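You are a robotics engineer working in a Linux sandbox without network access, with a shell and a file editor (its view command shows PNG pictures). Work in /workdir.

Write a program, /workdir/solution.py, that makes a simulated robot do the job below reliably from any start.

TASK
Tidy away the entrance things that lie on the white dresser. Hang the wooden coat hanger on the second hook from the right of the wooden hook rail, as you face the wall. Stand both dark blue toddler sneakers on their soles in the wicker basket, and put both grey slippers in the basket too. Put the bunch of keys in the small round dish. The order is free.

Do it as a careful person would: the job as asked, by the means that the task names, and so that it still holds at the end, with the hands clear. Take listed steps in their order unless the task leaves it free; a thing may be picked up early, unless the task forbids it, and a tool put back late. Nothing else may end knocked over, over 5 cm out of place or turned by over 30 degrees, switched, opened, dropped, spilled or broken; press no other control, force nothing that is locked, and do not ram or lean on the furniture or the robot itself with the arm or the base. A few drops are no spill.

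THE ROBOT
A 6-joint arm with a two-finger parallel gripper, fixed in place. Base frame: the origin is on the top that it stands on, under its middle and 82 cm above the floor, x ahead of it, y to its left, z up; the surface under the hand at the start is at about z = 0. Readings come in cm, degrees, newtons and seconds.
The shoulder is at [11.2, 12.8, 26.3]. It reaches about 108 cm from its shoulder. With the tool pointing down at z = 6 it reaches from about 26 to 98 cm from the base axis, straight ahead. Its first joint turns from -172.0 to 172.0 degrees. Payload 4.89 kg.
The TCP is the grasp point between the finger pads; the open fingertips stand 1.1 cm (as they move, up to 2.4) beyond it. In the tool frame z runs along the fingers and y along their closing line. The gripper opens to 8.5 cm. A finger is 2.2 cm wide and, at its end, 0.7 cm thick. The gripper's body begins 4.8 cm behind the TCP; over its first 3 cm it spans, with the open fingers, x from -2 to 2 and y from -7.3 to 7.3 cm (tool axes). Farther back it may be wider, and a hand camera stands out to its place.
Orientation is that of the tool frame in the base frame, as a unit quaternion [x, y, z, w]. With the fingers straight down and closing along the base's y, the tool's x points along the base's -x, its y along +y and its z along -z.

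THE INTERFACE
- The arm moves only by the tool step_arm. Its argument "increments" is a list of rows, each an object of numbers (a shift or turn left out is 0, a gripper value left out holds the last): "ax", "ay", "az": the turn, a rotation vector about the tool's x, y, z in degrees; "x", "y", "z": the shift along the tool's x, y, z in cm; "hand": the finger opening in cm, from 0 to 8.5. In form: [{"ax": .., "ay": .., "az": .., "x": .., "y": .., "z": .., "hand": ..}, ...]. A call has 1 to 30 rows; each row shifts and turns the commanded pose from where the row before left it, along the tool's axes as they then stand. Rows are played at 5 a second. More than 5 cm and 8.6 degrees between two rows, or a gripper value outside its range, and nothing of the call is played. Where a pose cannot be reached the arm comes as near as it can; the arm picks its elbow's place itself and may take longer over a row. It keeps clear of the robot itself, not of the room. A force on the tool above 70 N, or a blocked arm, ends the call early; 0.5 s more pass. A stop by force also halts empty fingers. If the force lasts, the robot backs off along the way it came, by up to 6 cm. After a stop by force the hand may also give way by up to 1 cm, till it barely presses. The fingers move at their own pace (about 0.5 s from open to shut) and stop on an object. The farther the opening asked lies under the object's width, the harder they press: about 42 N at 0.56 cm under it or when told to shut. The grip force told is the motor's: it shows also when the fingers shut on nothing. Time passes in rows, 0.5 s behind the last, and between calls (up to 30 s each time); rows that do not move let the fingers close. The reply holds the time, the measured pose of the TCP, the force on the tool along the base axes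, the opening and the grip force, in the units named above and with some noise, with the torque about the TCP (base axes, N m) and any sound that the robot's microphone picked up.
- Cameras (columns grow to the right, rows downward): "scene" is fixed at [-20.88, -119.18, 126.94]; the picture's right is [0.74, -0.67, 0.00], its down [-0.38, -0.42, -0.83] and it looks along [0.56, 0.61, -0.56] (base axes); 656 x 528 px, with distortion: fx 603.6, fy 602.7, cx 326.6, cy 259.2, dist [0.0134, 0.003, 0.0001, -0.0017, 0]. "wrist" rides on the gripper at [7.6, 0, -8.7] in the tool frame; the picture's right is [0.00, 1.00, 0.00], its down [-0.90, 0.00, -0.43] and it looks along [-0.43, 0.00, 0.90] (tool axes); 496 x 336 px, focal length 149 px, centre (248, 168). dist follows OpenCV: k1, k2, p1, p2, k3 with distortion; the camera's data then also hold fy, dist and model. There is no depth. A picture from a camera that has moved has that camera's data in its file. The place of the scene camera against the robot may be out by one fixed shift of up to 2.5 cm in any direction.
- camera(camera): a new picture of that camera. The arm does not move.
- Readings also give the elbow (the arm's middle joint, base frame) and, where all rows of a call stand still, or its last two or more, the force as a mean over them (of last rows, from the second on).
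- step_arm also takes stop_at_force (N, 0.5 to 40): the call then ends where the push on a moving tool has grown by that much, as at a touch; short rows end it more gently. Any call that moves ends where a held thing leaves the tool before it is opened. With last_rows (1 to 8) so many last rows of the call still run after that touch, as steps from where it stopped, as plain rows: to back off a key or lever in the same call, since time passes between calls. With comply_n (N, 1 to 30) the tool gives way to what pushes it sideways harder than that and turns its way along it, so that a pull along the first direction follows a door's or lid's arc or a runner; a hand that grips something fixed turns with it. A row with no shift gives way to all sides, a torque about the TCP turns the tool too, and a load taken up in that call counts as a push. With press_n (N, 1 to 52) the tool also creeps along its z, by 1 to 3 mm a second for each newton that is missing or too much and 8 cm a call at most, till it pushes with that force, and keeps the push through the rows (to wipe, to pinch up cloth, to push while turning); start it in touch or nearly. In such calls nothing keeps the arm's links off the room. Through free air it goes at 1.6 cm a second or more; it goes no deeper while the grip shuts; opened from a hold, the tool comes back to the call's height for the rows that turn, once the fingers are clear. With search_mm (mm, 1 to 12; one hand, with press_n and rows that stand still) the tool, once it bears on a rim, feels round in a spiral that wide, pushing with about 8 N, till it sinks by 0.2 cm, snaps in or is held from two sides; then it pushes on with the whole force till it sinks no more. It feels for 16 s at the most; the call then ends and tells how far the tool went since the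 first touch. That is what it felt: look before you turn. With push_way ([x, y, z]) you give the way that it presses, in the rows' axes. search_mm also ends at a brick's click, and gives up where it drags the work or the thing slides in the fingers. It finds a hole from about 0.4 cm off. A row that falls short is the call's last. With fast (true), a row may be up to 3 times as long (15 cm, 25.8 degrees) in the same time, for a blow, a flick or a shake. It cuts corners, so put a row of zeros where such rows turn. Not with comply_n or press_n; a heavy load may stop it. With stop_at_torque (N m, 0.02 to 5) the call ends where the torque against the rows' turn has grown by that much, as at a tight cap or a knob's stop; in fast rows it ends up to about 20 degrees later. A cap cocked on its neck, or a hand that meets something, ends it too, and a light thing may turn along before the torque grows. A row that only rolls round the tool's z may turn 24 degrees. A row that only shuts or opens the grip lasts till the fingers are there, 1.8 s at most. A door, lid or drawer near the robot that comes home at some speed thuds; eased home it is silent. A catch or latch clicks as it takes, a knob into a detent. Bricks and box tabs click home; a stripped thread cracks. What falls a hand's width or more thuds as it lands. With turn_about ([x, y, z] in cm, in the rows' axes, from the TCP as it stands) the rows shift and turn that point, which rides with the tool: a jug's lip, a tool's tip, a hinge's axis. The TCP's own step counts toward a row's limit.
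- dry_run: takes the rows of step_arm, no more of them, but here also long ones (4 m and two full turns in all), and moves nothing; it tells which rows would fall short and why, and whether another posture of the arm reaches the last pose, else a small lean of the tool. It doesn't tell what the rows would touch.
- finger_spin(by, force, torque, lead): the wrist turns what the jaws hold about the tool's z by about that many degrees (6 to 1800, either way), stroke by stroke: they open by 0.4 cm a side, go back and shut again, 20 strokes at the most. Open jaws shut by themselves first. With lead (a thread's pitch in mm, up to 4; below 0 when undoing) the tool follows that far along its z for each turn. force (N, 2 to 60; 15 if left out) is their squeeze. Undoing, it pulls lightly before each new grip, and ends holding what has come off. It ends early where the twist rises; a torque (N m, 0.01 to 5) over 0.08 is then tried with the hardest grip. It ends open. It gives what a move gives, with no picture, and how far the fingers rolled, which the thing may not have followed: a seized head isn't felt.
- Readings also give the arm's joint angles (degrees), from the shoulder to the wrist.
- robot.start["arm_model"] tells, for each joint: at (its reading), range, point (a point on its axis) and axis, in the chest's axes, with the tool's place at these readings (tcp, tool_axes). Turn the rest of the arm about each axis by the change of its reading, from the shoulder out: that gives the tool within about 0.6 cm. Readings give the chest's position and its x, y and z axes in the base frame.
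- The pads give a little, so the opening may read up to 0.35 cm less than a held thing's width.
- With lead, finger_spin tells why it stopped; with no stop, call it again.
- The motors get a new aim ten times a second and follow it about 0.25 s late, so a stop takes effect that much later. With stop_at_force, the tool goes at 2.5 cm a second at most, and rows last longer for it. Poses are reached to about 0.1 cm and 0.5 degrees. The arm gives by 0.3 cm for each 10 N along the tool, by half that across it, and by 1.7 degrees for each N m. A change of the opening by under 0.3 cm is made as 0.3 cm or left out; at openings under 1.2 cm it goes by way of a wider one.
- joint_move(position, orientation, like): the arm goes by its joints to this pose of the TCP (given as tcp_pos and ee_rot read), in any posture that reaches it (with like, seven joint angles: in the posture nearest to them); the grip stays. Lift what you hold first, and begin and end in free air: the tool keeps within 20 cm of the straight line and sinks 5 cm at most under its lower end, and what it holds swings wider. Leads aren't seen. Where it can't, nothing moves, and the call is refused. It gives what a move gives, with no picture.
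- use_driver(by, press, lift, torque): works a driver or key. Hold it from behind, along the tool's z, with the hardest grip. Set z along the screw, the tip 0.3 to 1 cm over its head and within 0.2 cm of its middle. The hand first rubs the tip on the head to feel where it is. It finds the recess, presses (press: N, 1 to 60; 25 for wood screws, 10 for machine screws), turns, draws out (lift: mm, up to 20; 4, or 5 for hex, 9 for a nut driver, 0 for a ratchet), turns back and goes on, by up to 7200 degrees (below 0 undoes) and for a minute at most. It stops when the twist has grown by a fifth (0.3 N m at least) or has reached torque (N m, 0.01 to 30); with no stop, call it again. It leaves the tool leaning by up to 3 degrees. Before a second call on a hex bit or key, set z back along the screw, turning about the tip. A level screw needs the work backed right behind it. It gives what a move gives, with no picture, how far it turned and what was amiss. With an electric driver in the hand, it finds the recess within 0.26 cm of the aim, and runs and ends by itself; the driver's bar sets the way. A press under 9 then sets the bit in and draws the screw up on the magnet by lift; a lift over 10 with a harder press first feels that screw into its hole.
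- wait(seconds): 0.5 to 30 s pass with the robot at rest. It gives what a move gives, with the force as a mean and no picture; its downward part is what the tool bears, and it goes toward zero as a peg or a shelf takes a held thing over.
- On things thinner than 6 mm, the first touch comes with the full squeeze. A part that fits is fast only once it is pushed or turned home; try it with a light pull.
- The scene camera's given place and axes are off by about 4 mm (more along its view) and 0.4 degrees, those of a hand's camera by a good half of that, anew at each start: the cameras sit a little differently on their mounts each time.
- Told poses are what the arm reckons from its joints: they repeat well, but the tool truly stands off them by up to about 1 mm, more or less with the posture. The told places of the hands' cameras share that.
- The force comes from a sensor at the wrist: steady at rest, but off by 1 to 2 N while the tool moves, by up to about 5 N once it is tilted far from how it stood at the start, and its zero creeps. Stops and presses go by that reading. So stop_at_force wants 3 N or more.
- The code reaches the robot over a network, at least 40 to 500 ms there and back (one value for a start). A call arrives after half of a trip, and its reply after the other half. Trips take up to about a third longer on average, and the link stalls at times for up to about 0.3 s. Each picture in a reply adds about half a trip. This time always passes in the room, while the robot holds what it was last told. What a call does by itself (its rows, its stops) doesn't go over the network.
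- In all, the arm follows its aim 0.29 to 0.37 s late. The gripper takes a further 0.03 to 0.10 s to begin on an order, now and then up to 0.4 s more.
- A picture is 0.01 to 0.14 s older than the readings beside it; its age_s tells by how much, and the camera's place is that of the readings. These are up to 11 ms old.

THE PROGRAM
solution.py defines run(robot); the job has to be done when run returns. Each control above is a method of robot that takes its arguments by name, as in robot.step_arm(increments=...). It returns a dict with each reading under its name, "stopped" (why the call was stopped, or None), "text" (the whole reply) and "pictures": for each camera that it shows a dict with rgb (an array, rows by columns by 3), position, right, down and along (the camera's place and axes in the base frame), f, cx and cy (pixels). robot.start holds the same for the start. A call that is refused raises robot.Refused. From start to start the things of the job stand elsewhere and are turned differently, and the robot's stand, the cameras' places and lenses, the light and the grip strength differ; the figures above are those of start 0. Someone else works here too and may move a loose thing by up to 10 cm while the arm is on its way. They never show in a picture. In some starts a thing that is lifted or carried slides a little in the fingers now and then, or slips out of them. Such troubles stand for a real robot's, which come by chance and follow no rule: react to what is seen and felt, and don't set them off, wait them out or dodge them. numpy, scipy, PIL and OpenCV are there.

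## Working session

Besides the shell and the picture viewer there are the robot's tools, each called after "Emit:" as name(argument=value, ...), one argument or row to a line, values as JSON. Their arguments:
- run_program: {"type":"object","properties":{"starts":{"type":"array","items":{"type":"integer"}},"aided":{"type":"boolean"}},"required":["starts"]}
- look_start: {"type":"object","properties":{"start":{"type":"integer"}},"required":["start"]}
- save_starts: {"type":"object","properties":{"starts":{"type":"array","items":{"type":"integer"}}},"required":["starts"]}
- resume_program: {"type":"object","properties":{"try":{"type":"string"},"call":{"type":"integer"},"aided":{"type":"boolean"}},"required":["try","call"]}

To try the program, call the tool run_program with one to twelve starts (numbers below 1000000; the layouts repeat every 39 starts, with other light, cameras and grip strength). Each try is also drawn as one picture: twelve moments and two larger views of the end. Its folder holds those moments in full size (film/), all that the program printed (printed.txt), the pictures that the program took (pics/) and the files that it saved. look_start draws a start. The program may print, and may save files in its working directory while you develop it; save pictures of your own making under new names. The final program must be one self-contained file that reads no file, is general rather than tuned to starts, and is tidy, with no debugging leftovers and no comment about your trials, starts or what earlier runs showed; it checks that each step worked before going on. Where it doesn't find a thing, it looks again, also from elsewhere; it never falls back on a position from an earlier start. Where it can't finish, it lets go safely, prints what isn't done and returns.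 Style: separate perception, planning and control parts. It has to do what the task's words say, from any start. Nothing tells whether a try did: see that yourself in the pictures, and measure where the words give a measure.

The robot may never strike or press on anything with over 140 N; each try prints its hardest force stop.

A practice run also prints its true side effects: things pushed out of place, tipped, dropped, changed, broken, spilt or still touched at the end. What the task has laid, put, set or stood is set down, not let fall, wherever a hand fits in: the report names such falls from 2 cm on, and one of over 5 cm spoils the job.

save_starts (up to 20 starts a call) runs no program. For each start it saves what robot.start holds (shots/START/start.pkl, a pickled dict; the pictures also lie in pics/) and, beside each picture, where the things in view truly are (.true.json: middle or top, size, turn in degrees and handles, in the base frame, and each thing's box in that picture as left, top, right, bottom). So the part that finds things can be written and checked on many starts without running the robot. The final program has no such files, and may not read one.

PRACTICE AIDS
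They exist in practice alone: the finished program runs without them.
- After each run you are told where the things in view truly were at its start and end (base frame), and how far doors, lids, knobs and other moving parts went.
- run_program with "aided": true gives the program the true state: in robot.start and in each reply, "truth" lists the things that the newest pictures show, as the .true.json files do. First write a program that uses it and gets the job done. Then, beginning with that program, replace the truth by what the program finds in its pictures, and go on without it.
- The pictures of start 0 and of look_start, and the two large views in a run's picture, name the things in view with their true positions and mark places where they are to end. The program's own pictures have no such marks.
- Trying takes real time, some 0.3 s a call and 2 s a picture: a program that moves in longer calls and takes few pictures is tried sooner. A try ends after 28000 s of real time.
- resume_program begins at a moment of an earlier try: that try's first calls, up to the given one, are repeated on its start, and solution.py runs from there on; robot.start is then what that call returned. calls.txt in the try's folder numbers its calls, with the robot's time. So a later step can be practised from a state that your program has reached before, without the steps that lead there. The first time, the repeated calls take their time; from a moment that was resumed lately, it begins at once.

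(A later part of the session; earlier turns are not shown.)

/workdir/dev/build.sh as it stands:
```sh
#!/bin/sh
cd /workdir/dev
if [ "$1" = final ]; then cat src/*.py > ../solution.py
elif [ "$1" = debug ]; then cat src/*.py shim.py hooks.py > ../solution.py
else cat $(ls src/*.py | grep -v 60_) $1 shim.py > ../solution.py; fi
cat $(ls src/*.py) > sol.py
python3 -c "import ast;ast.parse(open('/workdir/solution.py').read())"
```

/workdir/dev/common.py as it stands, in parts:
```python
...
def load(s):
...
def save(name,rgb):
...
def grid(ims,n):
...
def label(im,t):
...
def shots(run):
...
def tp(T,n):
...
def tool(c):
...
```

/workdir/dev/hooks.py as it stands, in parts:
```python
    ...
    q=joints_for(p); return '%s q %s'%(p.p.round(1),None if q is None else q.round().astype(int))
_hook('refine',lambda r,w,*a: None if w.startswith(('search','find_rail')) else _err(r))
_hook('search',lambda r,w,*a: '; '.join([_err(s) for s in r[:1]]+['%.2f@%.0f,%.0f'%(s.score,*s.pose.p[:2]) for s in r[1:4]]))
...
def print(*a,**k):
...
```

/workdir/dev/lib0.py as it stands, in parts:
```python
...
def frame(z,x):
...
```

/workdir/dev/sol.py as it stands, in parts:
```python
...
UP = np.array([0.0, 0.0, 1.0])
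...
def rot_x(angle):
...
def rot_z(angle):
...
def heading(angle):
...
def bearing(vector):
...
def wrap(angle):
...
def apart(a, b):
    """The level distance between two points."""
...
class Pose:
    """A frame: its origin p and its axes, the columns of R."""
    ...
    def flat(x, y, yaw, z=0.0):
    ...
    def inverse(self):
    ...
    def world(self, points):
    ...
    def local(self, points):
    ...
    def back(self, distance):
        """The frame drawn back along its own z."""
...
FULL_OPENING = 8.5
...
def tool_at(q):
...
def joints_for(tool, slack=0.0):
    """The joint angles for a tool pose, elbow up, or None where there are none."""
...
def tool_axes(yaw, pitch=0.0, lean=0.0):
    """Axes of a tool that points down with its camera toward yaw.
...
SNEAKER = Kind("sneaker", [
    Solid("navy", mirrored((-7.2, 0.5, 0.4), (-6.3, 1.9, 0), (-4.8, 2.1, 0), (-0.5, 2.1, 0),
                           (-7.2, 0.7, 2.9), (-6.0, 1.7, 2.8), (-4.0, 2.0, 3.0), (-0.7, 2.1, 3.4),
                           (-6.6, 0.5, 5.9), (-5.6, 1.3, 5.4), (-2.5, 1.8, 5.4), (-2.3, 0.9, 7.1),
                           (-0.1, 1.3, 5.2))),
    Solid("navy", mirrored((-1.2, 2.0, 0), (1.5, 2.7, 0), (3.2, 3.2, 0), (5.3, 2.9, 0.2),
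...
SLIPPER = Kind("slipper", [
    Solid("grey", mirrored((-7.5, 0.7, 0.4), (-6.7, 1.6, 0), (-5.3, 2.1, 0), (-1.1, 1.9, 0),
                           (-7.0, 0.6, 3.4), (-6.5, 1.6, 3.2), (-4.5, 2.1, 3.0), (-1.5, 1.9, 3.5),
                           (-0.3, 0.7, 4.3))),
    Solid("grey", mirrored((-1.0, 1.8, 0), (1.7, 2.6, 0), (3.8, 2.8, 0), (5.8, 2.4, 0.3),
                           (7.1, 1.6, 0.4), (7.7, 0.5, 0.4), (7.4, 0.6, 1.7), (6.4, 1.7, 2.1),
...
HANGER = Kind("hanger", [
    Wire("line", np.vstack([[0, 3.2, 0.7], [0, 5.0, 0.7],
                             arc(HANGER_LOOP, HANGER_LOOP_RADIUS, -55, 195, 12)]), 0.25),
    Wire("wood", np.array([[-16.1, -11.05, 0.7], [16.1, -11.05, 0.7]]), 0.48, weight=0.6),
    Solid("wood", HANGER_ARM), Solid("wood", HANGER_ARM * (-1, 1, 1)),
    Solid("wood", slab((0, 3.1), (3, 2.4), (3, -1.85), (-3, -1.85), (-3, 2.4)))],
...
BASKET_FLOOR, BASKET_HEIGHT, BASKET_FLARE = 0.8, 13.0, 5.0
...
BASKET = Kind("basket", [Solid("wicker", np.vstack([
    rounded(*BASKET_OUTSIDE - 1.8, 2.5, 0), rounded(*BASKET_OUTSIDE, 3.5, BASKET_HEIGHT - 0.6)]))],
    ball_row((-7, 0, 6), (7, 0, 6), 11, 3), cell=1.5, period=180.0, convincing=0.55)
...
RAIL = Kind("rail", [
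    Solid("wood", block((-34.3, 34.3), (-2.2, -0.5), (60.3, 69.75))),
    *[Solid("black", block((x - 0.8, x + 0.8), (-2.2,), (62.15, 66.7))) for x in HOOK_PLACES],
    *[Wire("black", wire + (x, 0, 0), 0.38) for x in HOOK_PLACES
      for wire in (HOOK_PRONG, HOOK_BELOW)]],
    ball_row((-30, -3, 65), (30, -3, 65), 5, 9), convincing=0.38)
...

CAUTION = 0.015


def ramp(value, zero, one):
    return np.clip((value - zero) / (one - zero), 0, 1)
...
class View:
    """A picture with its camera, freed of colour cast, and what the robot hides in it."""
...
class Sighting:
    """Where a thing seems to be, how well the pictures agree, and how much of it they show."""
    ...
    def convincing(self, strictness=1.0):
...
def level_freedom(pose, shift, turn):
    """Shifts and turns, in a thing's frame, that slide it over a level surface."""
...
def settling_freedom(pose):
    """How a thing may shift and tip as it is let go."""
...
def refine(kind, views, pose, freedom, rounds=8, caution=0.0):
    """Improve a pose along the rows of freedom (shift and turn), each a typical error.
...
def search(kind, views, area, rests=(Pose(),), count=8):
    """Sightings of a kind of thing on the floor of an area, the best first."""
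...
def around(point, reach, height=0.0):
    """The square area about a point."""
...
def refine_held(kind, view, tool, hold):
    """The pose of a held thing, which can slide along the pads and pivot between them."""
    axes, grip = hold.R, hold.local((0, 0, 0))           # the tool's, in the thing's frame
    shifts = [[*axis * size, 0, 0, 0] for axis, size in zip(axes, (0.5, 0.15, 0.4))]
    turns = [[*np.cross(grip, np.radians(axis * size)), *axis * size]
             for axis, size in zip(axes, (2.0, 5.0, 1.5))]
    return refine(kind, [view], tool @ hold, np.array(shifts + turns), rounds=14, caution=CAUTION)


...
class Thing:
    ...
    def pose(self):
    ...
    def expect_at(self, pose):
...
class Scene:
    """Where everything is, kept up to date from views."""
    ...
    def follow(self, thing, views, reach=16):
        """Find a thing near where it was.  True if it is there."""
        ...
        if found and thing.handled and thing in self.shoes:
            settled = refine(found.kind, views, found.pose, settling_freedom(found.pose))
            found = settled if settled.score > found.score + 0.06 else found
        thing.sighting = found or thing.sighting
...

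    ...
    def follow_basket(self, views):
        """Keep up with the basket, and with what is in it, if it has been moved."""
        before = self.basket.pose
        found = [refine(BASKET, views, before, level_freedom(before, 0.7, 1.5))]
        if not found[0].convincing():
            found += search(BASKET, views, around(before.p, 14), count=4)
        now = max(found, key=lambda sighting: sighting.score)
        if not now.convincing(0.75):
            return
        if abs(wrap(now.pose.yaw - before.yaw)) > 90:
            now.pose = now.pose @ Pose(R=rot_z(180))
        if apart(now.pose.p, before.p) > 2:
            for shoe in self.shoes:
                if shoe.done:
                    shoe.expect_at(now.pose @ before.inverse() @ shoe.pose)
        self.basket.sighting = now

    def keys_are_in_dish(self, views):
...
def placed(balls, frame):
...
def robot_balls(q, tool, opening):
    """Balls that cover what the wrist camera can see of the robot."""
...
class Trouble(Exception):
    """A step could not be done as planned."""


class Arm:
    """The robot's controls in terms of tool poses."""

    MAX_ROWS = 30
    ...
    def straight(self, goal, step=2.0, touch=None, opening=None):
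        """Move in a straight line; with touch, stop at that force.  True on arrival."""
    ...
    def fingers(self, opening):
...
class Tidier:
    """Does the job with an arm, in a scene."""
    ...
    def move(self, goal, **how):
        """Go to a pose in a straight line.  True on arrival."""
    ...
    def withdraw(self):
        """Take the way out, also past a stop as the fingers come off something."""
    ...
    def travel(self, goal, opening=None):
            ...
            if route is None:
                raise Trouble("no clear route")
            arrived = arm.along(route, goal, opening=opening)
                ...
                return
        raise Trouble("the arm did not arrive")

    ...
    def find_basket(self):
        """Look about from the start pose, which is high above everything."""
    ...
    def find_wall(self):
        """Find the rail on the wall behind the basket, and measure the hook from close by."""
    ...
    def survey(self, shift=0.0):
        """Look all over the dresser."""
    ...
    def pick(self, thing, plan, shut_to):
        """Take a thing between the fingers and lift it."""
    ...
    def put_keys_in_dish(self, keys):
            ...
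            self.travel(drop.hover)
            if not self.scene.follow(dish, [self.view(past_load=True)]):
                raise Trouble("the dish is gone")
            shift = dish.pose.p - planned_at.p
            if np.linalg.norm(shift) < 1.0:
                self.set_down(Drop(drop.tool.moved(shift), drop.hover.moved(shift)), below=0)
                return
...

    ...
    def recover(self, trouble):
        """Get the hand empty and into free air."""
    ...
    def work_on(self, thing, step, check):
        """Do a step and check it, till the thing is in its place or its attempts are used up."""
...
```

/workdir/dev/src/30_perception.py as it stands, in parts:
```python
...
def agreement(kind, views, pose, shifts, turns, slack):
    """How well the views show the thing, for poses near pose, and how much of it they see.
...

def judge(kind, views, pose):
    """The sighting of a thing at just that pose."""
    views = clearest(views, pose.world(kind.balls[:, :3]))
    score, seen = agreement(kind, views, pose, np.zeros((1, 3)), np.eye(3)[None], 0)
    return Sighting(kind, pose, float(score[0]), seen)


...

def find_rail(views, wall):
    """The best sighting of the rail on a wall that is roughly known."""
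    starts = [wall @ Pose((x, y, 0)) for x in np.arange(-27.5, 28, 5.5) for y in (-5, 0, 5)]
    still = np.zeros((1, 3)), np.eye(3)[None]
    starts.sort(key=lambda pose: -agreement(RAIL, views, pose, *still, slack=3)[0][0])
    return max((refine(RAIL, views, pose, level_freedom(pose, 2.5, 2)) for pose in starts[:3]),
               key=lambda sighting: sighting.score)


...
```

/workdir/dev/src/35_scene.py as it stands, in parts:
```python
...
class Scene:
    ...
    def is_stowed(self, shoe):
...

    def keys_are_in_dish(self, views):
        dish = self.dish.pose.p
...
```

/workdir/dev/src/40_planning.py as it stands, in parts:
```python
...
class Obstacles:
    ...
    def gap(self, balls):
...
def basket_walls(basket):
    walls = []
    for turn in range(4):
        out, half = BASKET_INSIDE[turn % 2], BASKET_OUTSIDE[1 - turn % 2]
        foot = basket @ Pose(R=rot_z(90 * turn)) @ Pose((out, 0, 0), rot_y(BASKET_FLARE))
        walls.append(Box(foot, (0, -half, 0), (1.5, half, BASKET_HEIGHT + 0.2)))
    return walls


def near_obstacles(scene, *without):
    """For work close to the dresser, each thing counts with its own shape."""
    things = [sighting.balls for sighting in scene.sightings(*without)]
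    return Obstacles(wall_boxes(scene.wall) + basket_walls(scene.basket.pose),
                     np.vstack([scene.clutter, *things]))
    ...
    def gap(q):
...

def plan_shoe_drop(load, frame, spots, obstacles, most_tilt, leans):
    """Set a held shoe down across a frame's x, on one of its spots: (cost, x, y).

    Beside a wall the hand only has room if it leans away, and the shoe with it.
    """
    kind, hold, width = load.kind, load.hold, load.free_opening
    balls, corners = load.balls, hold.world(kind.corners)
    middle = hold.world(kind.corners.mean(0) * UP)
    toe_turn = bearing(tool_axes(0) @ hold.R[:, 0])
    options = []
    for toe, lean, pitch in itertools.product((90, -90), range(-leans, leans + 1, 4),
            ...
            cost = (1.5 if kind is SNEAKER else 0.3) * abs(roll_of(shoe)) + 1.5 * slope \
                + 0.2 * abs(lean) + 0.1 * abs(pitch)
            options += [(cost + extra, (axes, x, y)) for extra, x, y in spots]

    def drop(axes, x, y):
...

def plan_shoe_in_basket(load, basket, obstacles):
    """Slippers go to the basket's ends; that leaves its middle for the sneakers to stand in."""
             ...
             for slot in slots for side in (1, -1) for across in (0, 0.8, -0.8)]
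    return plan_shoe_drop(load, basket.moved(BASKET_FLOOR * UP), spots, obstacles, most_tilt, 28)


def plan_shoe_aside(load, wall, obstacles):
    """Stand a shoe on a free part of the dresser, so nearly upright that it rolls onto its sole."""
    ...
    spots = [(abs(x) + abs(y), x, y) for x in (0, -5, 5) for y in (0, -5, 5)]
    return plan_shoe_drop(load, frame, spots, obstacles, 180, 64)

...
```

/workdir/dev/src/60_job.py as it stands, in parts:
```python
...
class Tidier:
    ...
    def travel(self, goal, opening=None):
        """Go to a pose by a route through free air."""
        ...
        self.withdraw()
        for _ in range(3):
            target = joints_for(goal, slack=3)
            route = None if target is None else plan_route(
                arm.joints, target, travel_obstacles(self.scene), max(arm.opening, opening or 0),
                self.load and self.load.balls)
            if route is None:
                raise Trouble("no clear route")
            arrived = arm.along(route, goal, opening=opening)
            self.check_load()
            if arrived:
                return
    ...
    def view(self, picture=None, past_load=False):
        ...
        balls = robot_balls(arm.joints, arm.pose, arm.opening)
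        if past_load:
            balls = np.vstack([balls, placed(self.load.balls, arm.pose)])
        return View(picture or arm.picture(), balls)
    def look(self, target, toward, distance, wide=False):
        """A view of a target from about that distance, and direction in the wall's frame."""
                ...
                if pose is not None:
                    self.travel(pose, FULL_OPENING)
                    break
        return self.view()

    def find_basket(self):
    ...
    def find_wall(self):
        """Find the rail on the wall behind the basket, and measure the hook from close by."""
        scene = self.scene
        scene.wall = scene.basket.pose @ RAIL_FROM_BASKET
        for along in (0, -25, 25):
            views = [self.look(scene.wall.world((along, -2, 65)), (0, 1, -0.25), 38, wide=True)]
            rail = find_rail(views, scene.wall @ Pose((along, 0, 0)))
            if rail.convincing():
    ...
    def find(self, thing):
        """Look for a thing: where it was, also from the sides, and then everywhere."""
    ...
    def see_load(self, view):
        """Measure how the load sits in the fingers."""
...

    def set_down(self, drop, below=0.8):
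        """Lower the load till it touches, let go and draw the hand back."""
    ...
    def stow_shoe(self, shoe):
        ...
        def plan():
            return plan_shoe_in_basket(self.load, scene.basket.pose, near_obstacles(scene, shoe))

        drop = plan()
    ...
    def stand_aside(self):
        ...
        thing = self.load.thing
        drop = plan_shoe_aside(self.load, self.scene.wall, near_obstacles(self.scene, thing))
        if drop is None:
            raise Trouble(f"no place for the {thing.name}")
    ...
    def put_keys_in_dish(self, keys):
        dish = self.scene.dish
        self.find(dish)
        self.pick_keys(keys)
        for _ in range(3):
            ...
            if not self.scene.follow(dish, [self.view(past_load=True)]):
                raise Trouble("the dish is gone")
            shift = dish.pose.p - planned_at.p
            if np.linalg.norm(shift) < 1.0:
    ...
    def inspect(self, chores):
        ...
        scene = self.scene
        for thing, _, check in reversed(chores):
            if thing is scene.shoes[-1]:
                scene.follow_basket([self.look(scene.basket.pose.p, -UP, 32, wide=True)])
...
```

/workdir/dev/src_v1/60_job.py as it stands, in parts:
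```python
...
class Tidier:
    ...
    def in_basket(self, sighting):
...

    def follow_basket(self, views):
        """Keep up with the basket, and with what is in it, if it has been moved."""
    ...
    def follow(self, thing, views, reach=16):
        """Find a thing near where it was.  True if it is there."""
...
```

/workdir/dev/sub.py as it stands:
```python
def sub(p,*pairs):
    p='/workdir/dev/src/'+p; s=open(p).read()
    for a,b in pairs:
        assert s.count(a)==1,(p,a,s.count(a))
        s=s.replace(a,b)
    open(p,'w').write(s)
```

```bash
cd /workdir/dev && python3 - <<'E'
from sub import sub
sub('30_perception.py',
('''CAUTION = 0.015


''',''),
('''    return refine(kind, [view], tool @ hold, np.array(shifts + turns), rounds=14, caution=CAUTION)''',
'''    caution = 0.0 if kind is HANGER else 0.03            # the hanger sags, a shoe mostly stays
    return refine(kind, [view], tool @ hold, np.array(shifts + turns), 14, caution)'''))
sub('35_scene.py',
('''            settled = refine(found.kind, views, found.pose, settling_freedom(found.pose))
''','''            settled = refine(found.kind, views, found.pose, settling_freedom(found.pose), caution=0.02)
'''),
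('''        before = self.basket.pose
        found = [refine(BASKET, views, before, level_freedom(before, 0.7, 1.5))]
        if not found[0].convincing():
            found += search(BASKET, views, around(before.p, 14), count=4)
        now = max(found, key=lambda sighting: sighting.score)
        if not now.convincing(0.75):
            return
        if abs(wrap(now.pose.yaw - before.yaw)) > 90:
            now.pose = now.pose @ Pose(R=rot_z(180))
        if apart(now.pose.p, before.p) > 2:
            for shoe in self.shoes:
                if shoe.done:
                    shoe.expect_at(now.pose @ before.inverse() @ shoe.pose)
        self.basket.sighting = now
''','''        before = self.basket.pose
        same = refine(BASKET, views, before, level_freedom(before, 0.6, 1.2))
        moved = refine(BASKET, views, before, level_freedom(before, 6, 8), rounds=14)
        if (apart(moved.pose.p, before.p) > 2.5 and moved.score > max(same.score + 0.07, 0.4)
                and moved.seen > 0.15):
            for shoe in self.shoes:
                if shoe.done:
                    shoe.expect_at(moved.pose @ before.inverse() @ shoe.pose)
            self.basket.sighting = moved
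        elif same.convincing() and same.seen > 0.75:
            self.basket.sighting = same
'''))
E
./build.sh debug
cat > t12.py <<'E'
from common import *
import sol
from sol import *
rng=np.random.default_rng(0); R=[]
for d in sorted(glob.glob('/workdir/runs/01[2-9]*')):
    S=[c for c in shots(d.split('/')[-1]) if c['cam']=='wrist']
    for c in S:
        w=c['tag'].split(' ',1)[-1]
        if not (w.startswith(('stow_shoe','check_shoe','look<inspect')) and 'basket' in c['T']): continue
        B=tp(c['T'],'basket'); B.p[2]=0; t=tool(c)
        if apart(t.p,B.p)>22: continue
        balls=robot_balls(joints_for(t,10),t,c['width'])
        if c['width']<5:
            n=min([n for n in c['T'] if 'slipper' in n or 'sneaker' in n],key=lambda n:np.linalg.norm(c['T'][n]['centre']-t.p)); x=c['T'][n]
            balls=np.vstack([balls,placed((SLIPPER if 'slip' in n else SNEAKER).balls,Pose.flat(*x['centre'][:2],x['yaw'],x['centre'][2]-x['size'][2]/2))])
        V=View(c,balls); row=[]
        for k in range(4):
            sc=Scene(); g=B if k==0 else Pose(B.p+rng.uniform(5,10)*heading(rng.uniform(0,360)),B.R@rot_z(rng.uniform(-10,10)))
            sc.basket.sighting=Sighting(BASKET,g,.6,1); sc.follow_basket([V]); row.append(apart(sc.basket.pose.p,B.p))
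        R.append((w[:9],row))
for w in set(r[0] for r in R):
    a=np.array([r[1] for r in R if r[0]==w]); print(w,len(a),'unmoved max %.1f'%a[:,0].max(),'moved err pct',np.percentile(a[:,1:],(50,75,90,100)).round(1))
E
python3 t12.py
```

```text
look<insp 4 unmoved max 0.6 moved err pct [ 0.6  6.6  7.9 18.7]
stow_shoe 21 unmoved max 0.0 moved err pct [ 7.   8.4 10.2 18.9]
check_sho 32 unmoved max 0.6 moved err pct [ 5.3  9.1 17.2 22.1]
```

```bash
cd /workdir/dev && python3 - <<'E'
from sub import sub
sub('30_perception.py',
('''def find_rail(views, wall):
    """The best sighting of the rail on a wall that is roughly known."""
    starts = [wall @ Pose((x, y, 0)) for x in np.arange(-27.5, 28, 5.5) for y in (-5, 0, 5)]
    still = np.zeros((1, 3)), np.eye(3)[None]
    starts.sort(key=lambda pose: -agreement(RAIL, views, pose, *still, slack=3)[0][0])
    return max((refine(RAIL, views, pose, level_freedom(pose, 2.5, 2)) for pose in starts[:3]),
               key=lambda sighting: sighting.score)
''','''def scan(kind, views, pose, xs, ys, turn):
    """The best sighting of a big thing, starting from shifts of a pose by xs and ys."""
    step = xs[1] - xs[0]
    starts = [pose @ Pose((x, y, 0)) for x in xs for y in ys]
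    starts.sort(key=lambda start: -judge(kind, views, start, slack=0.55 * step).score)
    return max((refine(kind, views, start, level_freedom(start, 0.45 * step, turn))
                for start in starts[:4]), key=lambda sighting: sighting.score)


def find_rail(views, wall):
    """The best sighting of the rail on a wall that is roughly known."""
    return scan(RAIL, views, wall, np.arange(-27.5, 28, 5.5), (-5, 0, 5), turn=2)
'''),
('def judge(kind, views, pose):','def judge(kind, views, pose, slack=0.0):'),
('np.eye(3)[None], 0)\n    return Sighting','np.eye(3)[None], slack)\n    return Sighting'))
sub('35_scene.py',
('''        moved = refine(BASKET, views, before, level_freedom(before, 6, 8), rounds=14)
''','''        shifts = np.arange(-10, 11, 2.5)
        moved = scan(BASKET, views, before, shifts, shifts, turn=6)
'''))
E
sed -i "s/w.startswith(('search','find_rail'))/w.startswith(('search','scan'))/" hooks.py
./build.sh debug; time python3 t12.py
```

```text
look<insp 4 unmoved max 0.6 moved err pct [0.5 2.  7.3 7.9]
check_sho 32 unmoved max 11.5 moved err pct [ 0.6  6.9 11.9 20.1]
stow_shoe 21 unmoved max 10.0 moved err pct [ 0.9  7.5  8.8 16.3]
real	0m37.655s
user	0m34.978s
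sys	0m0.163s
```

```bash
cd /workdir/dev && cat > t13.py <<'E'
exec(open('t12.py').read().split("        for k in range(4):")[0]+'''
        for k in range(6):
            g=B@Pose((*rng.normal(0,.3,2),0)) if k==0 else Pose(B.p+rng.uniform(5,10)*heading(rng.uniform(0,360)),B.R@rot_z(rng.uniform(-10,10)))
            s=refine(BASKET,[V],g,level_freedom(g,.4,1),caution=.03); row.append((s.score,s.seen))
        R.append((w[:9],row))
for w in set(r[0] for r in R):
    a=np.array([r[1] for r in R if r[0]==w]); print(w,len(a),'unmoved',np.percentile(a[:,0,0],(0,10,25,50)).round(2),'moved',np.percentile(a[:,1:,0],(25,50,75,90,100)).round(2),'seen',np.percentile(a[:,0,1],(0,50,100)).round(2))
''')
E
python3 t13.py; python3 - <<'E'
from common import *
ims=[]
for s in (0,2,7,17,19,26):
    d,T=load(s); ims.append(label(cv2.resize(d['pictures']['scene']['rgb'],None,fx=.75,fy=.75,interpolation=cv2.INTER_AREA),s))
save('a',grid(ims,3))
E
```

```text
check_sho 32 unmoved [0.38 0.43 0.51 0.58] moved [0.23 0.27 0.34 0.41 0.67] seen [0.43 0.76 0.92]
look<insp 4 unmoved [0.59 0.59 0.6  0.6 ] moved [0.21 0.24 0.27 0.32 0.34] seen [0.7  0.76 0.78]
stow_shoe 21 unmoved [0.47 0.5  0.52 0.58] moved [0.3  0.34 0.39 0.51 0.68] seen [0.22 0.41 0.87]
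```

View /workdir/out/a.png

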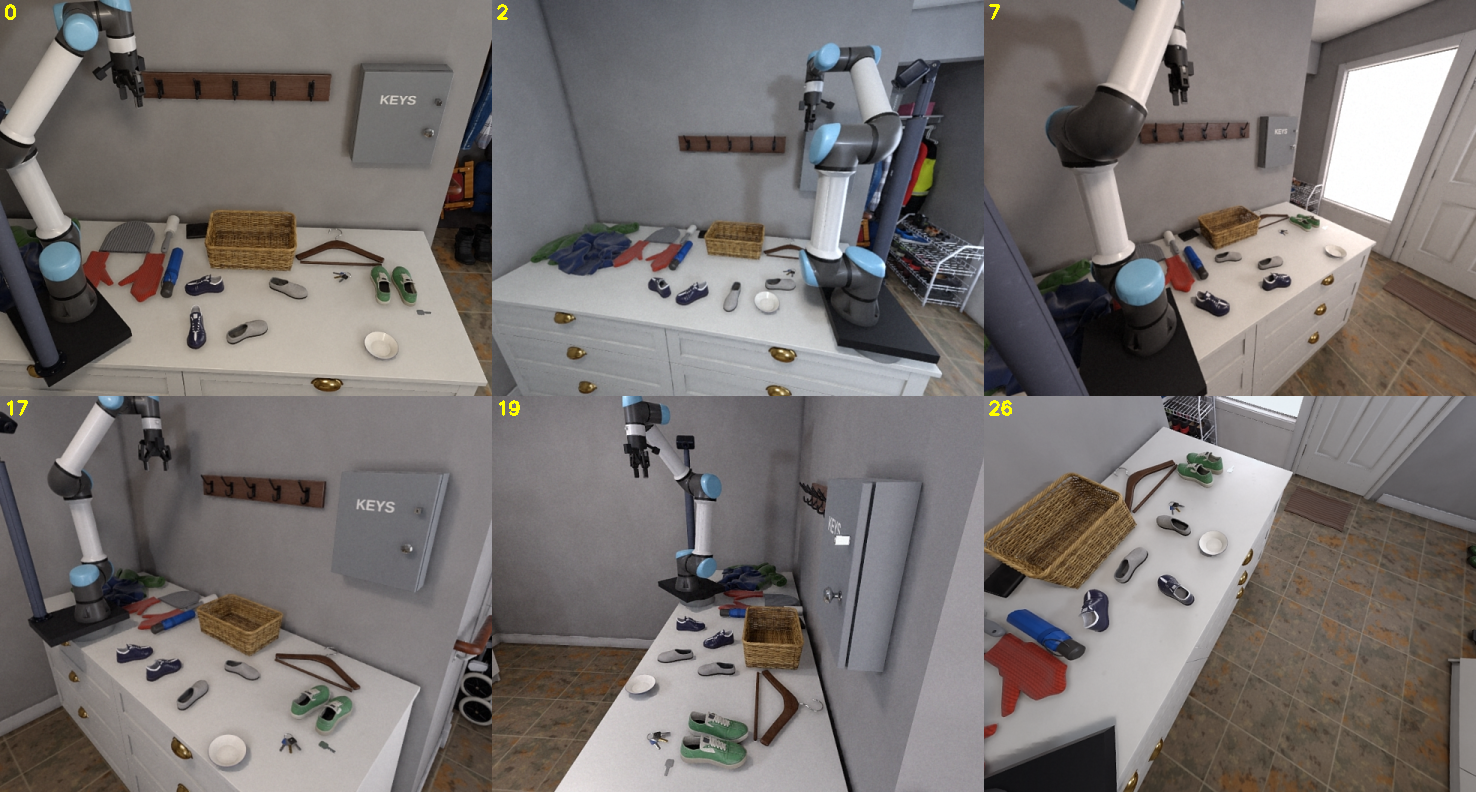

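```bash
cd /workdir/dev && python3 - <<'E'
from sub import sub
sub('30_perception.py',
('''def scan(kind, views, pose, xs, ys, turn):
    """The best sighting of a big thing, starting from shifts of a pose by xs and ys."""
    step = xs[1] - xs[0]
    starts = [pose @ Pose((x, y, 0)) for x in xs for y in ys]
    starts.sort(key=lambda start: -judge(kind, views, start, slack=0.55 * step).score)
    return max((refine(kind, views, start, level_freedom(start, 0.45 * step, turn))
                for start in starts[:4]), key=lambda sighting: sighting.score)


def find_rail(views, wall):
    """The best sighting of the rail on a wall that is roughly known."""
    return scan(RAIL, views, wall, np.arange(-27.5, 28, 5.5), (-5, 0, 5), turn=2)
''','''def find_rail(views, wall):
    """The best sighting of the rail on a wall that is roughly known."""
    starts = [wall @ Pose((x, y, 0)) for x in np.arange(-27.5, 28, 5.5) for y in (-5, 0, 5)]
    starts.sort(key=lambda pose: -judge(RAIL, views, pose, slack=3).score)
    return max((refine(RAIL, views, pose, level_freedom(pose, 2.5, 2)) for pose in starts[:3]),
               key=lambda sighting: sighting.score)
'''))
s=open('src/35_scene.py').read()
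a=s.index('    def follow_basket'); b=s.index('    def keys_are_in_dish')
s=s[:a]+'''    def confirm_basket(self, view):
        """Whether a view from just above the basket shows it in its place."""
        pose = self.basket.pose
        return refine(BASKET, [view], pose, level_freedom(pose, 0.4, 1), caution=0.03).score > 0.42

    def follow_basket(self, views):
        """Keep up with the basket, and with what is in it, if it has been moved."""
        before = self.basket.pose
        found = [refine(BASKET, views, before, level_freedom(before, 0.7, 1.5))]
        if not found[0].convincing():
            found += search(BASKET, views, around(before.p, 14), count=4)
        now = max(found, key=lambda sighting: sighting.score * (sighting.seen > 0.6))
        if not now.convincing(0.9) or now.seen < 0.6:
            return
        if abs(wrap(now.pose.yaw - before.yaw)) > 90:
            now.pose = now.pose @ Pose(R=rot_z(180))
        if apart(now.pose.p, before.p) > 2:
            for shoe in self.shoes:
                if shoe.done:
                    shoe.expect_at(now.pose @ before.inverse() @ shoe.pose)
        self.basket.sighting = now

'''+s[b:]
open('src/35_scene.py','w').write(s)
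sub('40_planning.py',
('def plan_shoe_drop(load, frame, spots, obstacles, most_tilt, leans):','def plan_shoe_drop(load, now, frame, spots, obstacles, most_tilt, leans):'),
('''    Beside a wall the hand only has room if it leans away, and the shoe with it.
''','''    Beside a wall the hand only has room if it leans away, and the shoe with it.
    Of equally good ways, the one nearest to the tool's pose now is taken.
'''),
('''                + 0.2 * abs(lean) + 0.1 * abs(pitch)
            options += [(cost + extra, (axes, x, y)) for extra, x, y in spots]
''','''                + 0.2 * abs(lean) + 0.1 * abs(pitch) + 0.15 * now.gap(Pose(R=axes))[1]
            options += [(cost + extra + 0.8 * np.hypot(x - here[0], y - here[1]), (axes, x, y))
                        for extra, x, y in spots]
'''),
('''    toe_turn = bearing(tool_axes(0) @ hold.R[:, 0])
''','''    toe_turn, here = bearing(tool_axes(0) @ hold.R[:, 0]), frame.local(now.world(middle))
'''),
('def plan_shoe_in_basket(load, basket, obstacles):','def plan_shoe_in_basket(load, now, basket, obstacles):'),
('''    return plan_shoe_drop(load, basket.moved(BASKET_FLOOR * UP), spots, obstacles, most_tilt, 28)''','''    floor = basket.moved(BASKET_FLOOR * UP)
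    return plan_shoe_drop(load, now, floor, spots, obstacles, most_tilt, leans=28)'''),
('def plan_shoe_aside(load, wall, obstacles):','def plan_shoe_aside(load, now, wall, obstacles):'),
('plan_shoe_drop(load, frame, spots, obstacles, 180, 64)','plan_shoe_drop(load, now, frame, spots, obstacles, most_tilt=180, leans=64)'))
sub('60_job.py',
('''                    self.travel(pose, FULL_OPENING)
                    break
        return self.view()
''','''                    self.travel(pose, None if self.load else FULL_OPENING)
                    break
        return self.view(past_load=True)

    def look_into_basket(self):
        views = [self.look(self.scene.basket.pose.p, -UP, 44 if self.load else 35, wide=True)]
        self.scene.follow_basket(views)
        return views
'''),
('''        if past_load:
''','''        if past_load and self.load:
'''),
('def set_down(self, drop, below=0.8):','def set_down(self, drop, below=1.8):'),
('''            return plan_shoe_in_basket(self.load, scene.basket.pose, near_obstacles(scene, shoe))
''','''            return plan_shoe_in_basket(self.load, self.arm.pose, scene.basket.pose,
                                       near_obstacles(scene, shoe))
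'''),
('''        for _ in range(3):
            if drop is None:
                break
            self.travel(drop.hover)
            picture = self.arm.picture()
            scene.follow_basket([self.view(picture, past_load=True)])
            self.see_load(self.view(picture))
            drop = plan()
            if drop and np.less(drop.hover.gap(self.arm.pose), (2.5, 15)).all():
''','''        for turn in range(4):
            if drop is None:
                break
            self.travel(drop.hover)
            picture = self.arm.picture()
            self.see_load(self.view(picture))
            if turn == 0 and not scene.confirm_basket(self.view(picture, past_load=True)):
                self.look_into_basket()
            drop = plan()
            if drop and np.less(drop.hover.gap(self.arm.pose), (2.5, 15)).all():
'''),
('''        drop = plan_shoe_aside(self.load, self.scene.wall, near_obstacles(self.scene, thing))
''','''        drop = plan_shoe_aside(self.load, self.arm.pose, self.scene.wall,
                               near_obstacles(self.scene, thing))
'''),
('''        scene = self.scene
        if not (shoe.sighting and scene.in_basket(shoe.sighting)
                and scene.follow(shoe, [self.view()], reach=8) and scene.is_stowed(shoe)):
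''','''        scene, views = self.scene, self.look_into_basket()
        if not (shoe.sighting and scene.in_basket(shoe.sighting)
                and scene.follow(shoe, views, reach=8) and scene.is_stowed(shoe)):
'''),
('''        scene = self.scene
        for thing, _, check in reversed(chores):
            if thing is scene.shoes[-1]:
                scene.follow_basket([self.look(scene.basket.pose.p, -UP, 32, wide=True)])
''','''        for thing, _, check in reversed(chores):
'''),
('''                raise Trouble("the dish is gone")
''','''                self.find(dish)
'''))
E
grep -n "suppress(Trouble)" -A4 src/60_job.py | head -30
```

```text
90:            with suppress(Trouble):
91-                if pose is not None:
92-                    self.travel(pose, None if self.load else FULL_OPENING)
93-                    break
94-        return self.view(past_load=True)
--
106:                with suppress(Trouble):
107-                    self.travel(tool_at(np.clip(home + (swing, 0, 0, 0, 0, roll), *JOINT_RANGE.T)))
108-                    views.append(self.view())
109-            for basket in search(BASKET, views, around(SHOULDER, 110)):
110-                if basket.convincing():
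--
383:        with suppress(Trouble):
384-            if self.load:
385-                self.put_back()
386:        with suppress(Trouble):
387-            self.withdraw()
388-        self.arm.rest(1.0)
389-
390-    def work_on(self, thing, step, check):
```

```bash
cd /workdir/dev && python3 - <<'E'
from sub import sub
sub('50_control.py',('''    """A step could not be done as planned."""
''','''    """A step could not be done as planned."""


class OutOfReach(Trouble):
    """The arm could not get to a pose."""
'''))
sub('60_job.py',
('raise Trouble("no clear route")','raise OutOfReach("no clear route")'),
('raise Trouble("the arm did not arrive")','raise OutOfReach("the arm did not arrive")'),
('''            with suppress(Trouble):
                if pose is not None:''','''            with suppress(OutOfReach):
                if pose is not None:'''),
('''                with suppress(Trouble):
                    self.travel(tool_at(''','''                with suppress(OutOfReach):
                    self.travel(tool_at('''),
('''            if not self.scene.follow(dish, [self.view(past_load=True)]):
                self.find(dish)
            shift = dish.pose.p - planned_at.p
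            if np.linalg.norm(shift) < 1.0:
''','''            found = self.scene.follow(dish, [self.view(past_load=True)])
            shift = dish.pose.p - planned_at.p
            if not found:
                self.find(dish)
            elif np.linalg.norm(shift) < 1.0:
'''))
E
cat > build.sh <<'E'
#!/bin/sh
cd /workdir/dev
if [ "$1" = final ]; then cat src/*.py > ../solution.py
elif [ "$1" = debug ]; then cat src/*.py shim.py hooks.py > ../solution.py
else cat src/*.py $1 shim.py hooks.py > ../solution.py; fi
cat src/*.py > sol.py
python3 -c "import ast;ast.parse(open('/workdir/solution.py').read())"
E
cat > x_tip.py <<'E'

def _tidy(self):
    scene=self.scene
    self.find_basket(); self.find_wall(); self.survey()
    for way,shoe in zip((1,-1),scene.sneakers):
        try:
            self.pick(shoe, plan_shoe_grasp, shut_to=1.0)
            real=self.load.hold
            fake=real@Pose((0,0,3.0),rot_x(way*75))@Pose((0,0,-3.0))
            self.load.hold=fake
            d=plan_shoe_aside(self.load,self.arm.pose,scene.wall,near_obstacles(scene,shoe))
            self.load.hold=real
            self.travel(d.hover); self.set_down(d,below=3)
        except Trouble as t: self.recover(t)
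        shoe.attempts=1
        print('TIPPED')
        self.work_on(shoe,self.stow_shoe,self.check_shoe)
Tidier.tidy=_tidy
E
./build.sh x_tip.py
```

```text
(no output)
```

Emit:
run_program(
  starts=[5,6],
  aided=true,
)

```text
start 5: the program ran to its end; ended at 196 s after 91 calls; force stops 0; side effects: none; picture: runs/014_start5/film.png
truly, at the start (base frame, cm): wooden hanger middle [98.1, -26.4, 0.7], turned -45.0 degrees; fourth hook rail hook top [83.7, 0.3, 66.8], turned -45.0 degrees; right toddler sneaker middle [29.7, -26.7, 3.6], turned -14.0 degrees; basket top [68.6, -4.9, 0.8], turned -45.0 degrees; left toddler sneaker middle [53.2, -21.4, 3.6], turned -167.0 degrees; left kids slipper middle [80.2, -32.9, 2.3], turned -42.0 degrees; right kids slipper middle [54.5, -53.0, 2.2], turned 106.0 degrees; bunch of keys middle [64.6, -37.4, 0.3], turned 115.0 degrees; key dish top [81.7, -67.2, 0.8], turned -127.0 degrees
truly, at the end (base frame, cm): wooden hanger middle [98.1, -26.4, 0.7], turned -45.0 degrees; fourth hook rail hook top [83.7, 0.3, 66.8], turned -45.0 degrees; right toddler sneaker middle [65.7, -2.3, 4.4], turned 45.0 degrees; basket top [68.6, -4.9, 0.8], turned -45.0 degrees; left toddler sneaker middle [71.1, -7.5, 4.4], turned -138.0 degrees; left kids slipper middle [80.2, -32.9, 2.3], turned -42.0 degrees; right kids slipper middle [54.5, -53.0, 2.2], turned 106.0 degrees; bunch of keys middle [64.6, -37.4, 0.3], turned 115.0 degrees; key dish top [81.7, -67.2, 0.8], turned -127.0 degrees; hat basket middle [68.6, -4.9, 6.5], turned -45.0 degrees; folding umbrella middle [36.3, 5.5, 2.6], turned 45.0 degrees; wallet middle [60.4, 20.9, 0.9], turned -35.0 degrees
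truly, parts that move: key cabinet door turns from 0 (shut) to 105 (open) degrees: 0 at the start, 0 to 0 on the way, 0 at the end; top right hall dresser drawer slides from 0 (shut) to 633 (open) mm: 0 at the start, 0 to 0 on the way, 0 at the end
Trouble: the sneaker slipped out of the fingers.
TIPPED
TIPPED
Not done: hanger, slipper, slipper, keys.

start 6: the program ran to its end; ended at 208 s after 98 calls; force stops 0; side effects: none; picture: runs/014_start6/film.png
truly, at the start (base frame, cm): wooden hanger middle [95.1, 47.4, 0.7], turned -3.0 degrees; fourth hook rail hook top [54.0, 54.4, 66.8], turned 0.0 degrees; right toddler sneaker middle [42.2, -4.0, 3.6], turned -54.0 degrees; basket top [47.0, 40.0, 0.8], turned 0.0 degrees; left toddler sneaker middle [51.8, 13.9, 3.6], turned -108.0 degrees; left kids slipper middle [69.6, 17.8, 2.3], turned -137.0 degrees; right kids slipper middle [73.6, 0.6, 2.2], turned -109.0 degrees; bunch of keys middle [83.4, 22.2, 0.3], turned 36.0 degrees; key dish top [99.9, 0.2, 0.8], turned -50.0 degrees
truly, at the end (base frame, cm): wooden hanger middle [95.1, 47.4, 0.7], turned -3.0 degrees; fourth hook rail hook top [54.0, 54.4, 66.8], turned 0.0 degrees; right toddler sneaker middle [50.4, 40.4, 4.4], turned 90.0 degrees; basket top [47.0, 40.0, 0.8], turned 0.0 degrees; left toddler sneaker middle [43.6, 40.1, 4.4], turned 89.0 degrees; left kids slipper middle [69.6, 17.8, 2.3], turned -137.0 degrees; right kids slipper middle [73.6, 0.6, 2.2], turned -109.0 degrees; bunch of keys middle [83.4, 22.2, 0.3], turned 36.0 degrees; key dish top [99.9, 0.2, 0.8], turned -50.0 degrees; hat basket middle [47.0, 40.0, 6.5], turned 0.0 degrees; folding umbrella middle [16.8, 24.5, 2.6], turned 90.0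 degrees; wallet middle [23.0, 52.5, 0.9], turned 10.0 degrees
truly, parts that move: key cabinet door turns from 0 (shut) to 105 (open) degrees: 0 at the start, 0 to 0 on the way, 0 at the end; top right hall dresser drawer slides from 0 (shut) to 633 (open) mm: 0 at the start, 0 to 0 on the way, 0 at the end
TIPPED
TIPPED
Not done: hanger, slipper, slipper, keys.
```

```bash
cd /workdir/dev && cat > sel.sh <<'E'
#!/bin/bash
awk -v a=$2 -v b=$3 '{n=substr($1,2)+0; if(n>=a&&n<=b)print}' /workdir/runs/$1/log.txt | sed -E 's/ seen / s/; s/\([0-9.]+s\) //; s/ +/ /g; s/stopped in row [0-9]+: the force on the tool changed by as much as was asked; the commanded p[a-z]*/touch/; s/best_sighting</bs</; s/<work_on.*//; s/ open slide//; s/ slide None//' | grep -E "${4:-.}" | grep -vE "${5:-^$}" | cut -c1-${6:-160}
E
chmod +x sel.sh; ./sel.sh 014_start6 28 100 . "basket 0|confirm<|search"; echo; ./sel.sh 014_start5 28 100 "STOP|PRINT|ttilt [1-9][0-9]"
```

```text
[30] refine sneaker 0.46 s0.9 at [42.2 -4.3 15.7] yaw -54 tilt 1 | err [-0.1 -0.3 0.1] -0 ttilt 0 refine_held<see_load<pick
[30] plan_shoe_drop [59.8 4.4 4.3] q [ 12 46 110 146 145 -167] tilt 56 plan_shoe_aside
[33] STOP touch straight<move<set_down [60. 4.4 5.1] [-0.6 -2.4 0.8]
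[37] PRINT TIPPED
[41] refine sneaker 0.35 s1.0 at [61.3 -0.6 3. ] yaw -1 tilt 57 | err [-0.7 2.2 1.4] -2 ttilt 0 bs<follow<find<check_shoe
[41] refine sneaker 0.52 s1.0 at [62. -0.3 -0. ] yaw 3 tilt 2 | err [-0. -0.4 -0. ] 2 ttilt 0 follow<find<check_shoe
[41] plan_shoe_grasp [59.6 -0.3 4. ] q [-15 32 118 150 90 163] tilt 0 open 7.2 reach_for<pick<stow_shoe
[44] refine sneaker 0.57 s1.0 at [62.5 -0. 0. ] yaw 3 tilt 0 | err [ 0.5 -0.2 -0. ] 2 ttilt 0 bs<follow<reach_for<pick
[44] refine sneaker 0.57 s1.0 at [62.5 -0.1 -0.1] yaw 3 tilt 2 | err [ 0.6 -0.2 -0.1] 2 ttilt 0 follow<reach_for<pick<stow_shoe
[51] refine sneaker 0.50 s0.9 at [62.2 -0. 16.1] yaw 1 tilt 1 | err [ 0.2 -0.2 0.6] 0 ttilt 0 refine_held<see_load<pick<stow_shoe
[51] plan_shoe_drop [50.7 38.4 4.4] q [ 28 36 109 145 90 116] tilt 0 plan_shoe_in_basket<plan<stow_shoe
[53] refine sneaker 0.43 s0.9 at [50.6 40.5 15.9] yaw 90 tilt 0 | err [0.3 0.1 0.5] 0 ttilt 0 refine_held<see_load<stow_shoe
[53] plan_shoe_drop [50.7 38.4 4.4] q [ 28 36 109 145 90 117] tilt 0 plan_shoe_in_basket<plan<stow_shoe
[56] STOP touch straight<move<set_down<stow_shoe [50.7 38.5 4.8] [-0.2 0.4 1.4]
[60] refine sneaker 0.38 s1.0 at [50.8 40.8 1.3] yaw 99 tilt 0 | err [0.4 0.4 0.5] 9 ttilt 0 bs<follow<check_shoe
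[60] refine sneaker 0.45 s1.0 at [51.1 40.6 0.5] yaw 96 tilt 8 | err [ 0.3 0.5 -0.4] 6 ttilt 0 follow<check_shoe
[60] plan_shoe_grasp [52.9 16.5 4. ] q [ 4 29 125 154 90 -66] tilt 0 open 7.2 reach_for<pick
[62] refine sneaker 0.52 s1.0 at [51.7 13.6 0. ] yaw -107 tilt 0 | err [-0.1 -0.3 -0. ] 1 ttilt 0 bs<follow<reach_for<pick
[69] refine sneaker 0.51 s0.9 at [51.6 13.7 15.4] yaw -108 tilt 0 | err [ 0. -0.2 -0.1] -1 ttilt 0 refine_held<see_load<pick
[69] plan_shoe_drop [52.3 4.4 4.7] q [ 13 42 123 153 145 14] tilt 56 plan_shoe_aside
[72] STOP touch straight<move<set_down [52.4 4.3 5. ] [-0.6 -3. 1.5]
[76] PRINT TIPPED
[80] refine sneaker 0.35 s1.0 at [51.6 -0.5 2.6] yaw -168 tilt 56 | err [0.2 2.4 1. ] 4 ttilt 0 bs<follow<find<check_shoe
[80] refine sneaker 0.58 s1.0 at [51.1 -0.2 -0. ] yaw -174 tilt 2 | err [ 0.4 -0.1 -0. ] -2 ttilt 0 follow<find<check_shoe
[80] plan_shoe_grasp [53.3 0.2 4. ] q [-16 27 129 156 90 -23] tilt 0 open 7.2 reach_for<pick<stow_shoe
[82] refine sneaker 0.57 s1.0 at [50.5 -0. 0. ] yaw -171 tilt 0 | err [-0.2 -0. 0. ] 1 ttilt 0 bs<follow<reach_for<pick
[82] refine sneaker 0.57 s1.0 at [50.6 -0. -0.1] yaw -171 tilt 0 | err [-0.2 -0. -0.1] 1 ttilt 0 follow<reach_for<pick<stow_shoe
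[89] refine sneaker 0.50 s0.9 at [50.5 0.3 15.4] yaw -171 tilt 1 | err [-0. -0.2 -0.1] -0 ttilt 0 refine_held<see_load<pick<stow_shoe
[89] plan_shoe_drop [43.2 37.7 5.1] q [ 31 30 119 149 90 120] tilt 0 plan_shoe_in_basket<plan<stow_shoe
[91] refine sneaker 0.48 s1.0 at [43.3 39.7 14.7] yaw 91 tilt 6 | err [-0.3 0. -1.3] -0 ttilt 1 refine_held<see_load<stow_shoe
[91] plan_shoe_drop [43.2 37.6 6. ] q [ 28 28 122 153 85 118] tilt 6 plan_shoe_in_basket<plan<stow_shoe
[94] STOP touch straight<move<set_down<stow_shoe [43.4 37.6 5.3] [-0.2 0.7 -1. ]
[98] refine sneaker 0.42 s1.0 at [43.9 40.3 0.1] yaw 88 tilt 0 | err [ 0.2 0.2 -0.7] -1 ttilt 0 bs<follow<check_shoe
[98] refine sneaker 0.43 s1.0 at [43.8 40.3 -0.1] yaw 88 tilt 3 | err [ 0.3 0.3 -0.9] -1 ttilt 0 follow<check_shoe
[98] PRINT Not done: hanger, slipper, slipper, keys.

[30] STOP stopped in row 11: the held thing left the tool; the commanded pose is now the measured on along<travel [ 28.2 -28.4 19.6] [0. 0.3 0.5]
[30] PRINT Trouble: the sneaker slipped out of the fingers.
[31] PRINT TIPPED
[49] STOP touch straight<move<set_down<stow_shoe [64.5 -4. 4.8] [0.6 0.3 1.7]
[65] STOP touch straight<move<set_down [ 43. -28. 5.] [1.5 2.5 0.1]
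[69] PRINT TIPPED
[87] STOP touch straight<move<set_down<stow_shoe [73. -6.3 5. ] [0.8 0.1 0.9]
[91] PRINT Not done: hanger, slipper, slipper, keys.
```

```bash
cd /workdir/dev && cat > x_tip.py <<'E'

def _tidy(self):
    scene=self.scene
    self.find_basket(); self.find_wall(); self.survey()
    for way,shoe in zip((1,-1),scene.sneakers):
        try:
            self.pick(shoe, plan_shoe_grasp, shut_to=1.0)
            real=self.load.hold
            fake=real@Pose((0,0,3.0),rot_x(way*75))@Pose((0,0,-3.0))
            self.load.hold=fake
            d=plan_shoe_aside(self.load,self.arm.pose,scene.wall,near_obstacles(scene,shoe))
            self.load.hold=real
            self.travel(d.hover)
            t=d.tool.moved(5.5*UP); s=np.sign(t.R[2,1])
            t=max([t@Pose(R=rot_x(a)) for a in (18,-18)],key=lambda p:abs(p.R[2,1]))
            self.move(t); self.load=None; shoe.handled=True; shoe.expect_at(t@real)
            self.arm.fingers(8.5); self.arm.straight(t.back(6),step=4); self.way_out=[t.back(6).moved(10*UP)]; self.withdraw()
        except Trouble as t: self.recover(t)
        shoe.attempts=1
        print('TIPPED')
        self.work_on(shoe,self.stow_shoe,self.check_shoe)
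Tidier.tidy=_tidy
E
./build.sh x_tip.py
```

```text
(no output)
```

Emit:
run_program(
  starts=[6,8],
  aided=true,
)

```text
start 6: the program ran to its end; ended at 212 s after 107 calls; force stops 12, the hardest at 337 N; side effects: basket was pushed out of place; picture: runs/015_start6/film.png
truly, at the start (base frame, cm): wooden hanger middle [95.1, 47.4, 0.7], turned -3.0 degrees; fourth hook rail hook top [54.0, 54.4, 66.8], turned 0.0 degrees; right toddler sneaker middle [42.2, -4.0, 3.6], turned -54.0 degrees; basket top [47.0, 40.0, 0.8], turned 0.0 degrees; left toddler sneaker middle [51.8, 13.9, 3.6], turned -108.0 degrees; left kids slipper middle [69.6, 17.8, 2.3], turned -137.0 degrees; right kids slipper middle [73.6, 0.6, 2.2], turned -109.0 degrees; bunch of keys middle [83.4, 22.2, 0.3], turned 36.0 degrees; key dish top [99.9, 0.2, 0.8], turned -50.0 degrees
truly, at the end (base frame, cm): wooden hanger middle [95.1, 47.4, 0.7], turned -3.0 degrees; fourth hook rail hook top [54.0, 54.4, 66.8], turned 0.0 degrees; right toddler sneaker middle [61.4, 44.3, 5.0], turned 91.0 degrees; basket top [65.9, 43.4, 1.6], turned -1.0 degrees; left toddler sneaker middle [69.2, 43.9, 5.4], turned -93.0 degrees; left kids slipper middle [68.7, 17.0, 2.3], turned -133.0 degrees; right kids slipper middle [73.6, 0.6, 2.2], turned -109.0 degrees; bunch of keys middle [83.4, 22.2, 0.3], turned 36.0 degrees; key dish top [99.9, 0.2, 0.8], turned -50.0 degrees; hat basket middle [65.6, 43.4, 7.3], turned -1.0 degrees; right kids sneaker middle [96.9, 23.0, 3.5], turned 84.0 degrees
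truly, parts that move: key cabinet door turns from 0 (shut) to 105 (open) degrees: 0 at the start, 0 to 0 on the way, 0 at the end; top right hall dresser drawer slides from 0 (shut) to 633 (open) mm: 0 at the start, 0 to 0 on the way, 0 at the end
TIPPED
TIPPED
Not done: hanger, slipper, slipper, keys.

start 8: the program ran to its end; ended at 291 s after 161 calls; force stops 12, the hardest at 341 N; side effects: basket was pushed out of place; toddler navy left was dropped, not set down; left toddler sneaker was let fall 7 cm into its place; picture: runs/015_start8/film.png
truly, at the start (base frame, cm): wooden hanger middle [98.1, 50.6, 0.7], turned 0.0 degrees; fourth hook rail hook top [69.0, 59.4, 66.8], turned 0.0 degrees; right toddler sneaker middle [39.8, 1.2, 3.6], turned -27.0 degrees; basket top [62.0, 45.0, 0.8], turned 0.0 degrees; left toddler sneaker middle [47.9, 20.3, 3.6], turned -121.0 degrees; left kids slipper middle [69.1, 2.8, 2.3], turned -106.0 degrees; right kids slipper middle [84.8, 5.7, 2.2], turned 6.0 degrees; bunch of keys middle [96.5, 32.5, 0.3], turned 135.0 degrees; key dish top [110.6, 4.0, 0.8], turned 115.0 degrees
truly, at the end (base frame, cm): wooden hanger middle [104.3, 52.2, 0.7], turned -4.0 degrees; fourth hook rail hook top [69.0, 59.4, 66.8], turned 0.0 degrees; right toddler sneaker middle [67.4, 48.1, 4.9], turned 83.0 degrees; left toddler sneaker middle [53.4, 14.1, 3.6], turned -178.0 degrees; left kids slipper middle [69.1, 2.8, 2.3], turned -106.0 degrees; right kids slipper middle [84.8, 5.7, 2.2], turned 6.0 degrees; bunch of keys middle [96.5, 32.5, 0.3], turned 135.0 degrees; key dish top [110.6, 4.0, 0.8], turned 115.0 degrees; folding umbrella middle [31.8, 29.5, 2.6], turned 90.0 degrees
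truly, parts that move: key cabinet door turns from 0 (shut) to 105 (open) degrees: 0 at the start, 0 to 0 on the way, 0 at the end; top right hall dresser drawer slides from 0 (shut) to 633 (open) mm: 0 at the start, 0 to 0 on the way, 0 at the end
TIPPED
TIPPED
Trouble: the arm did not arrive.
Trouble: the arm did not arrive.
Trouble: the arm did not arrive.
Not done: hanger, sneaker, slipper, slipper, keys.
```

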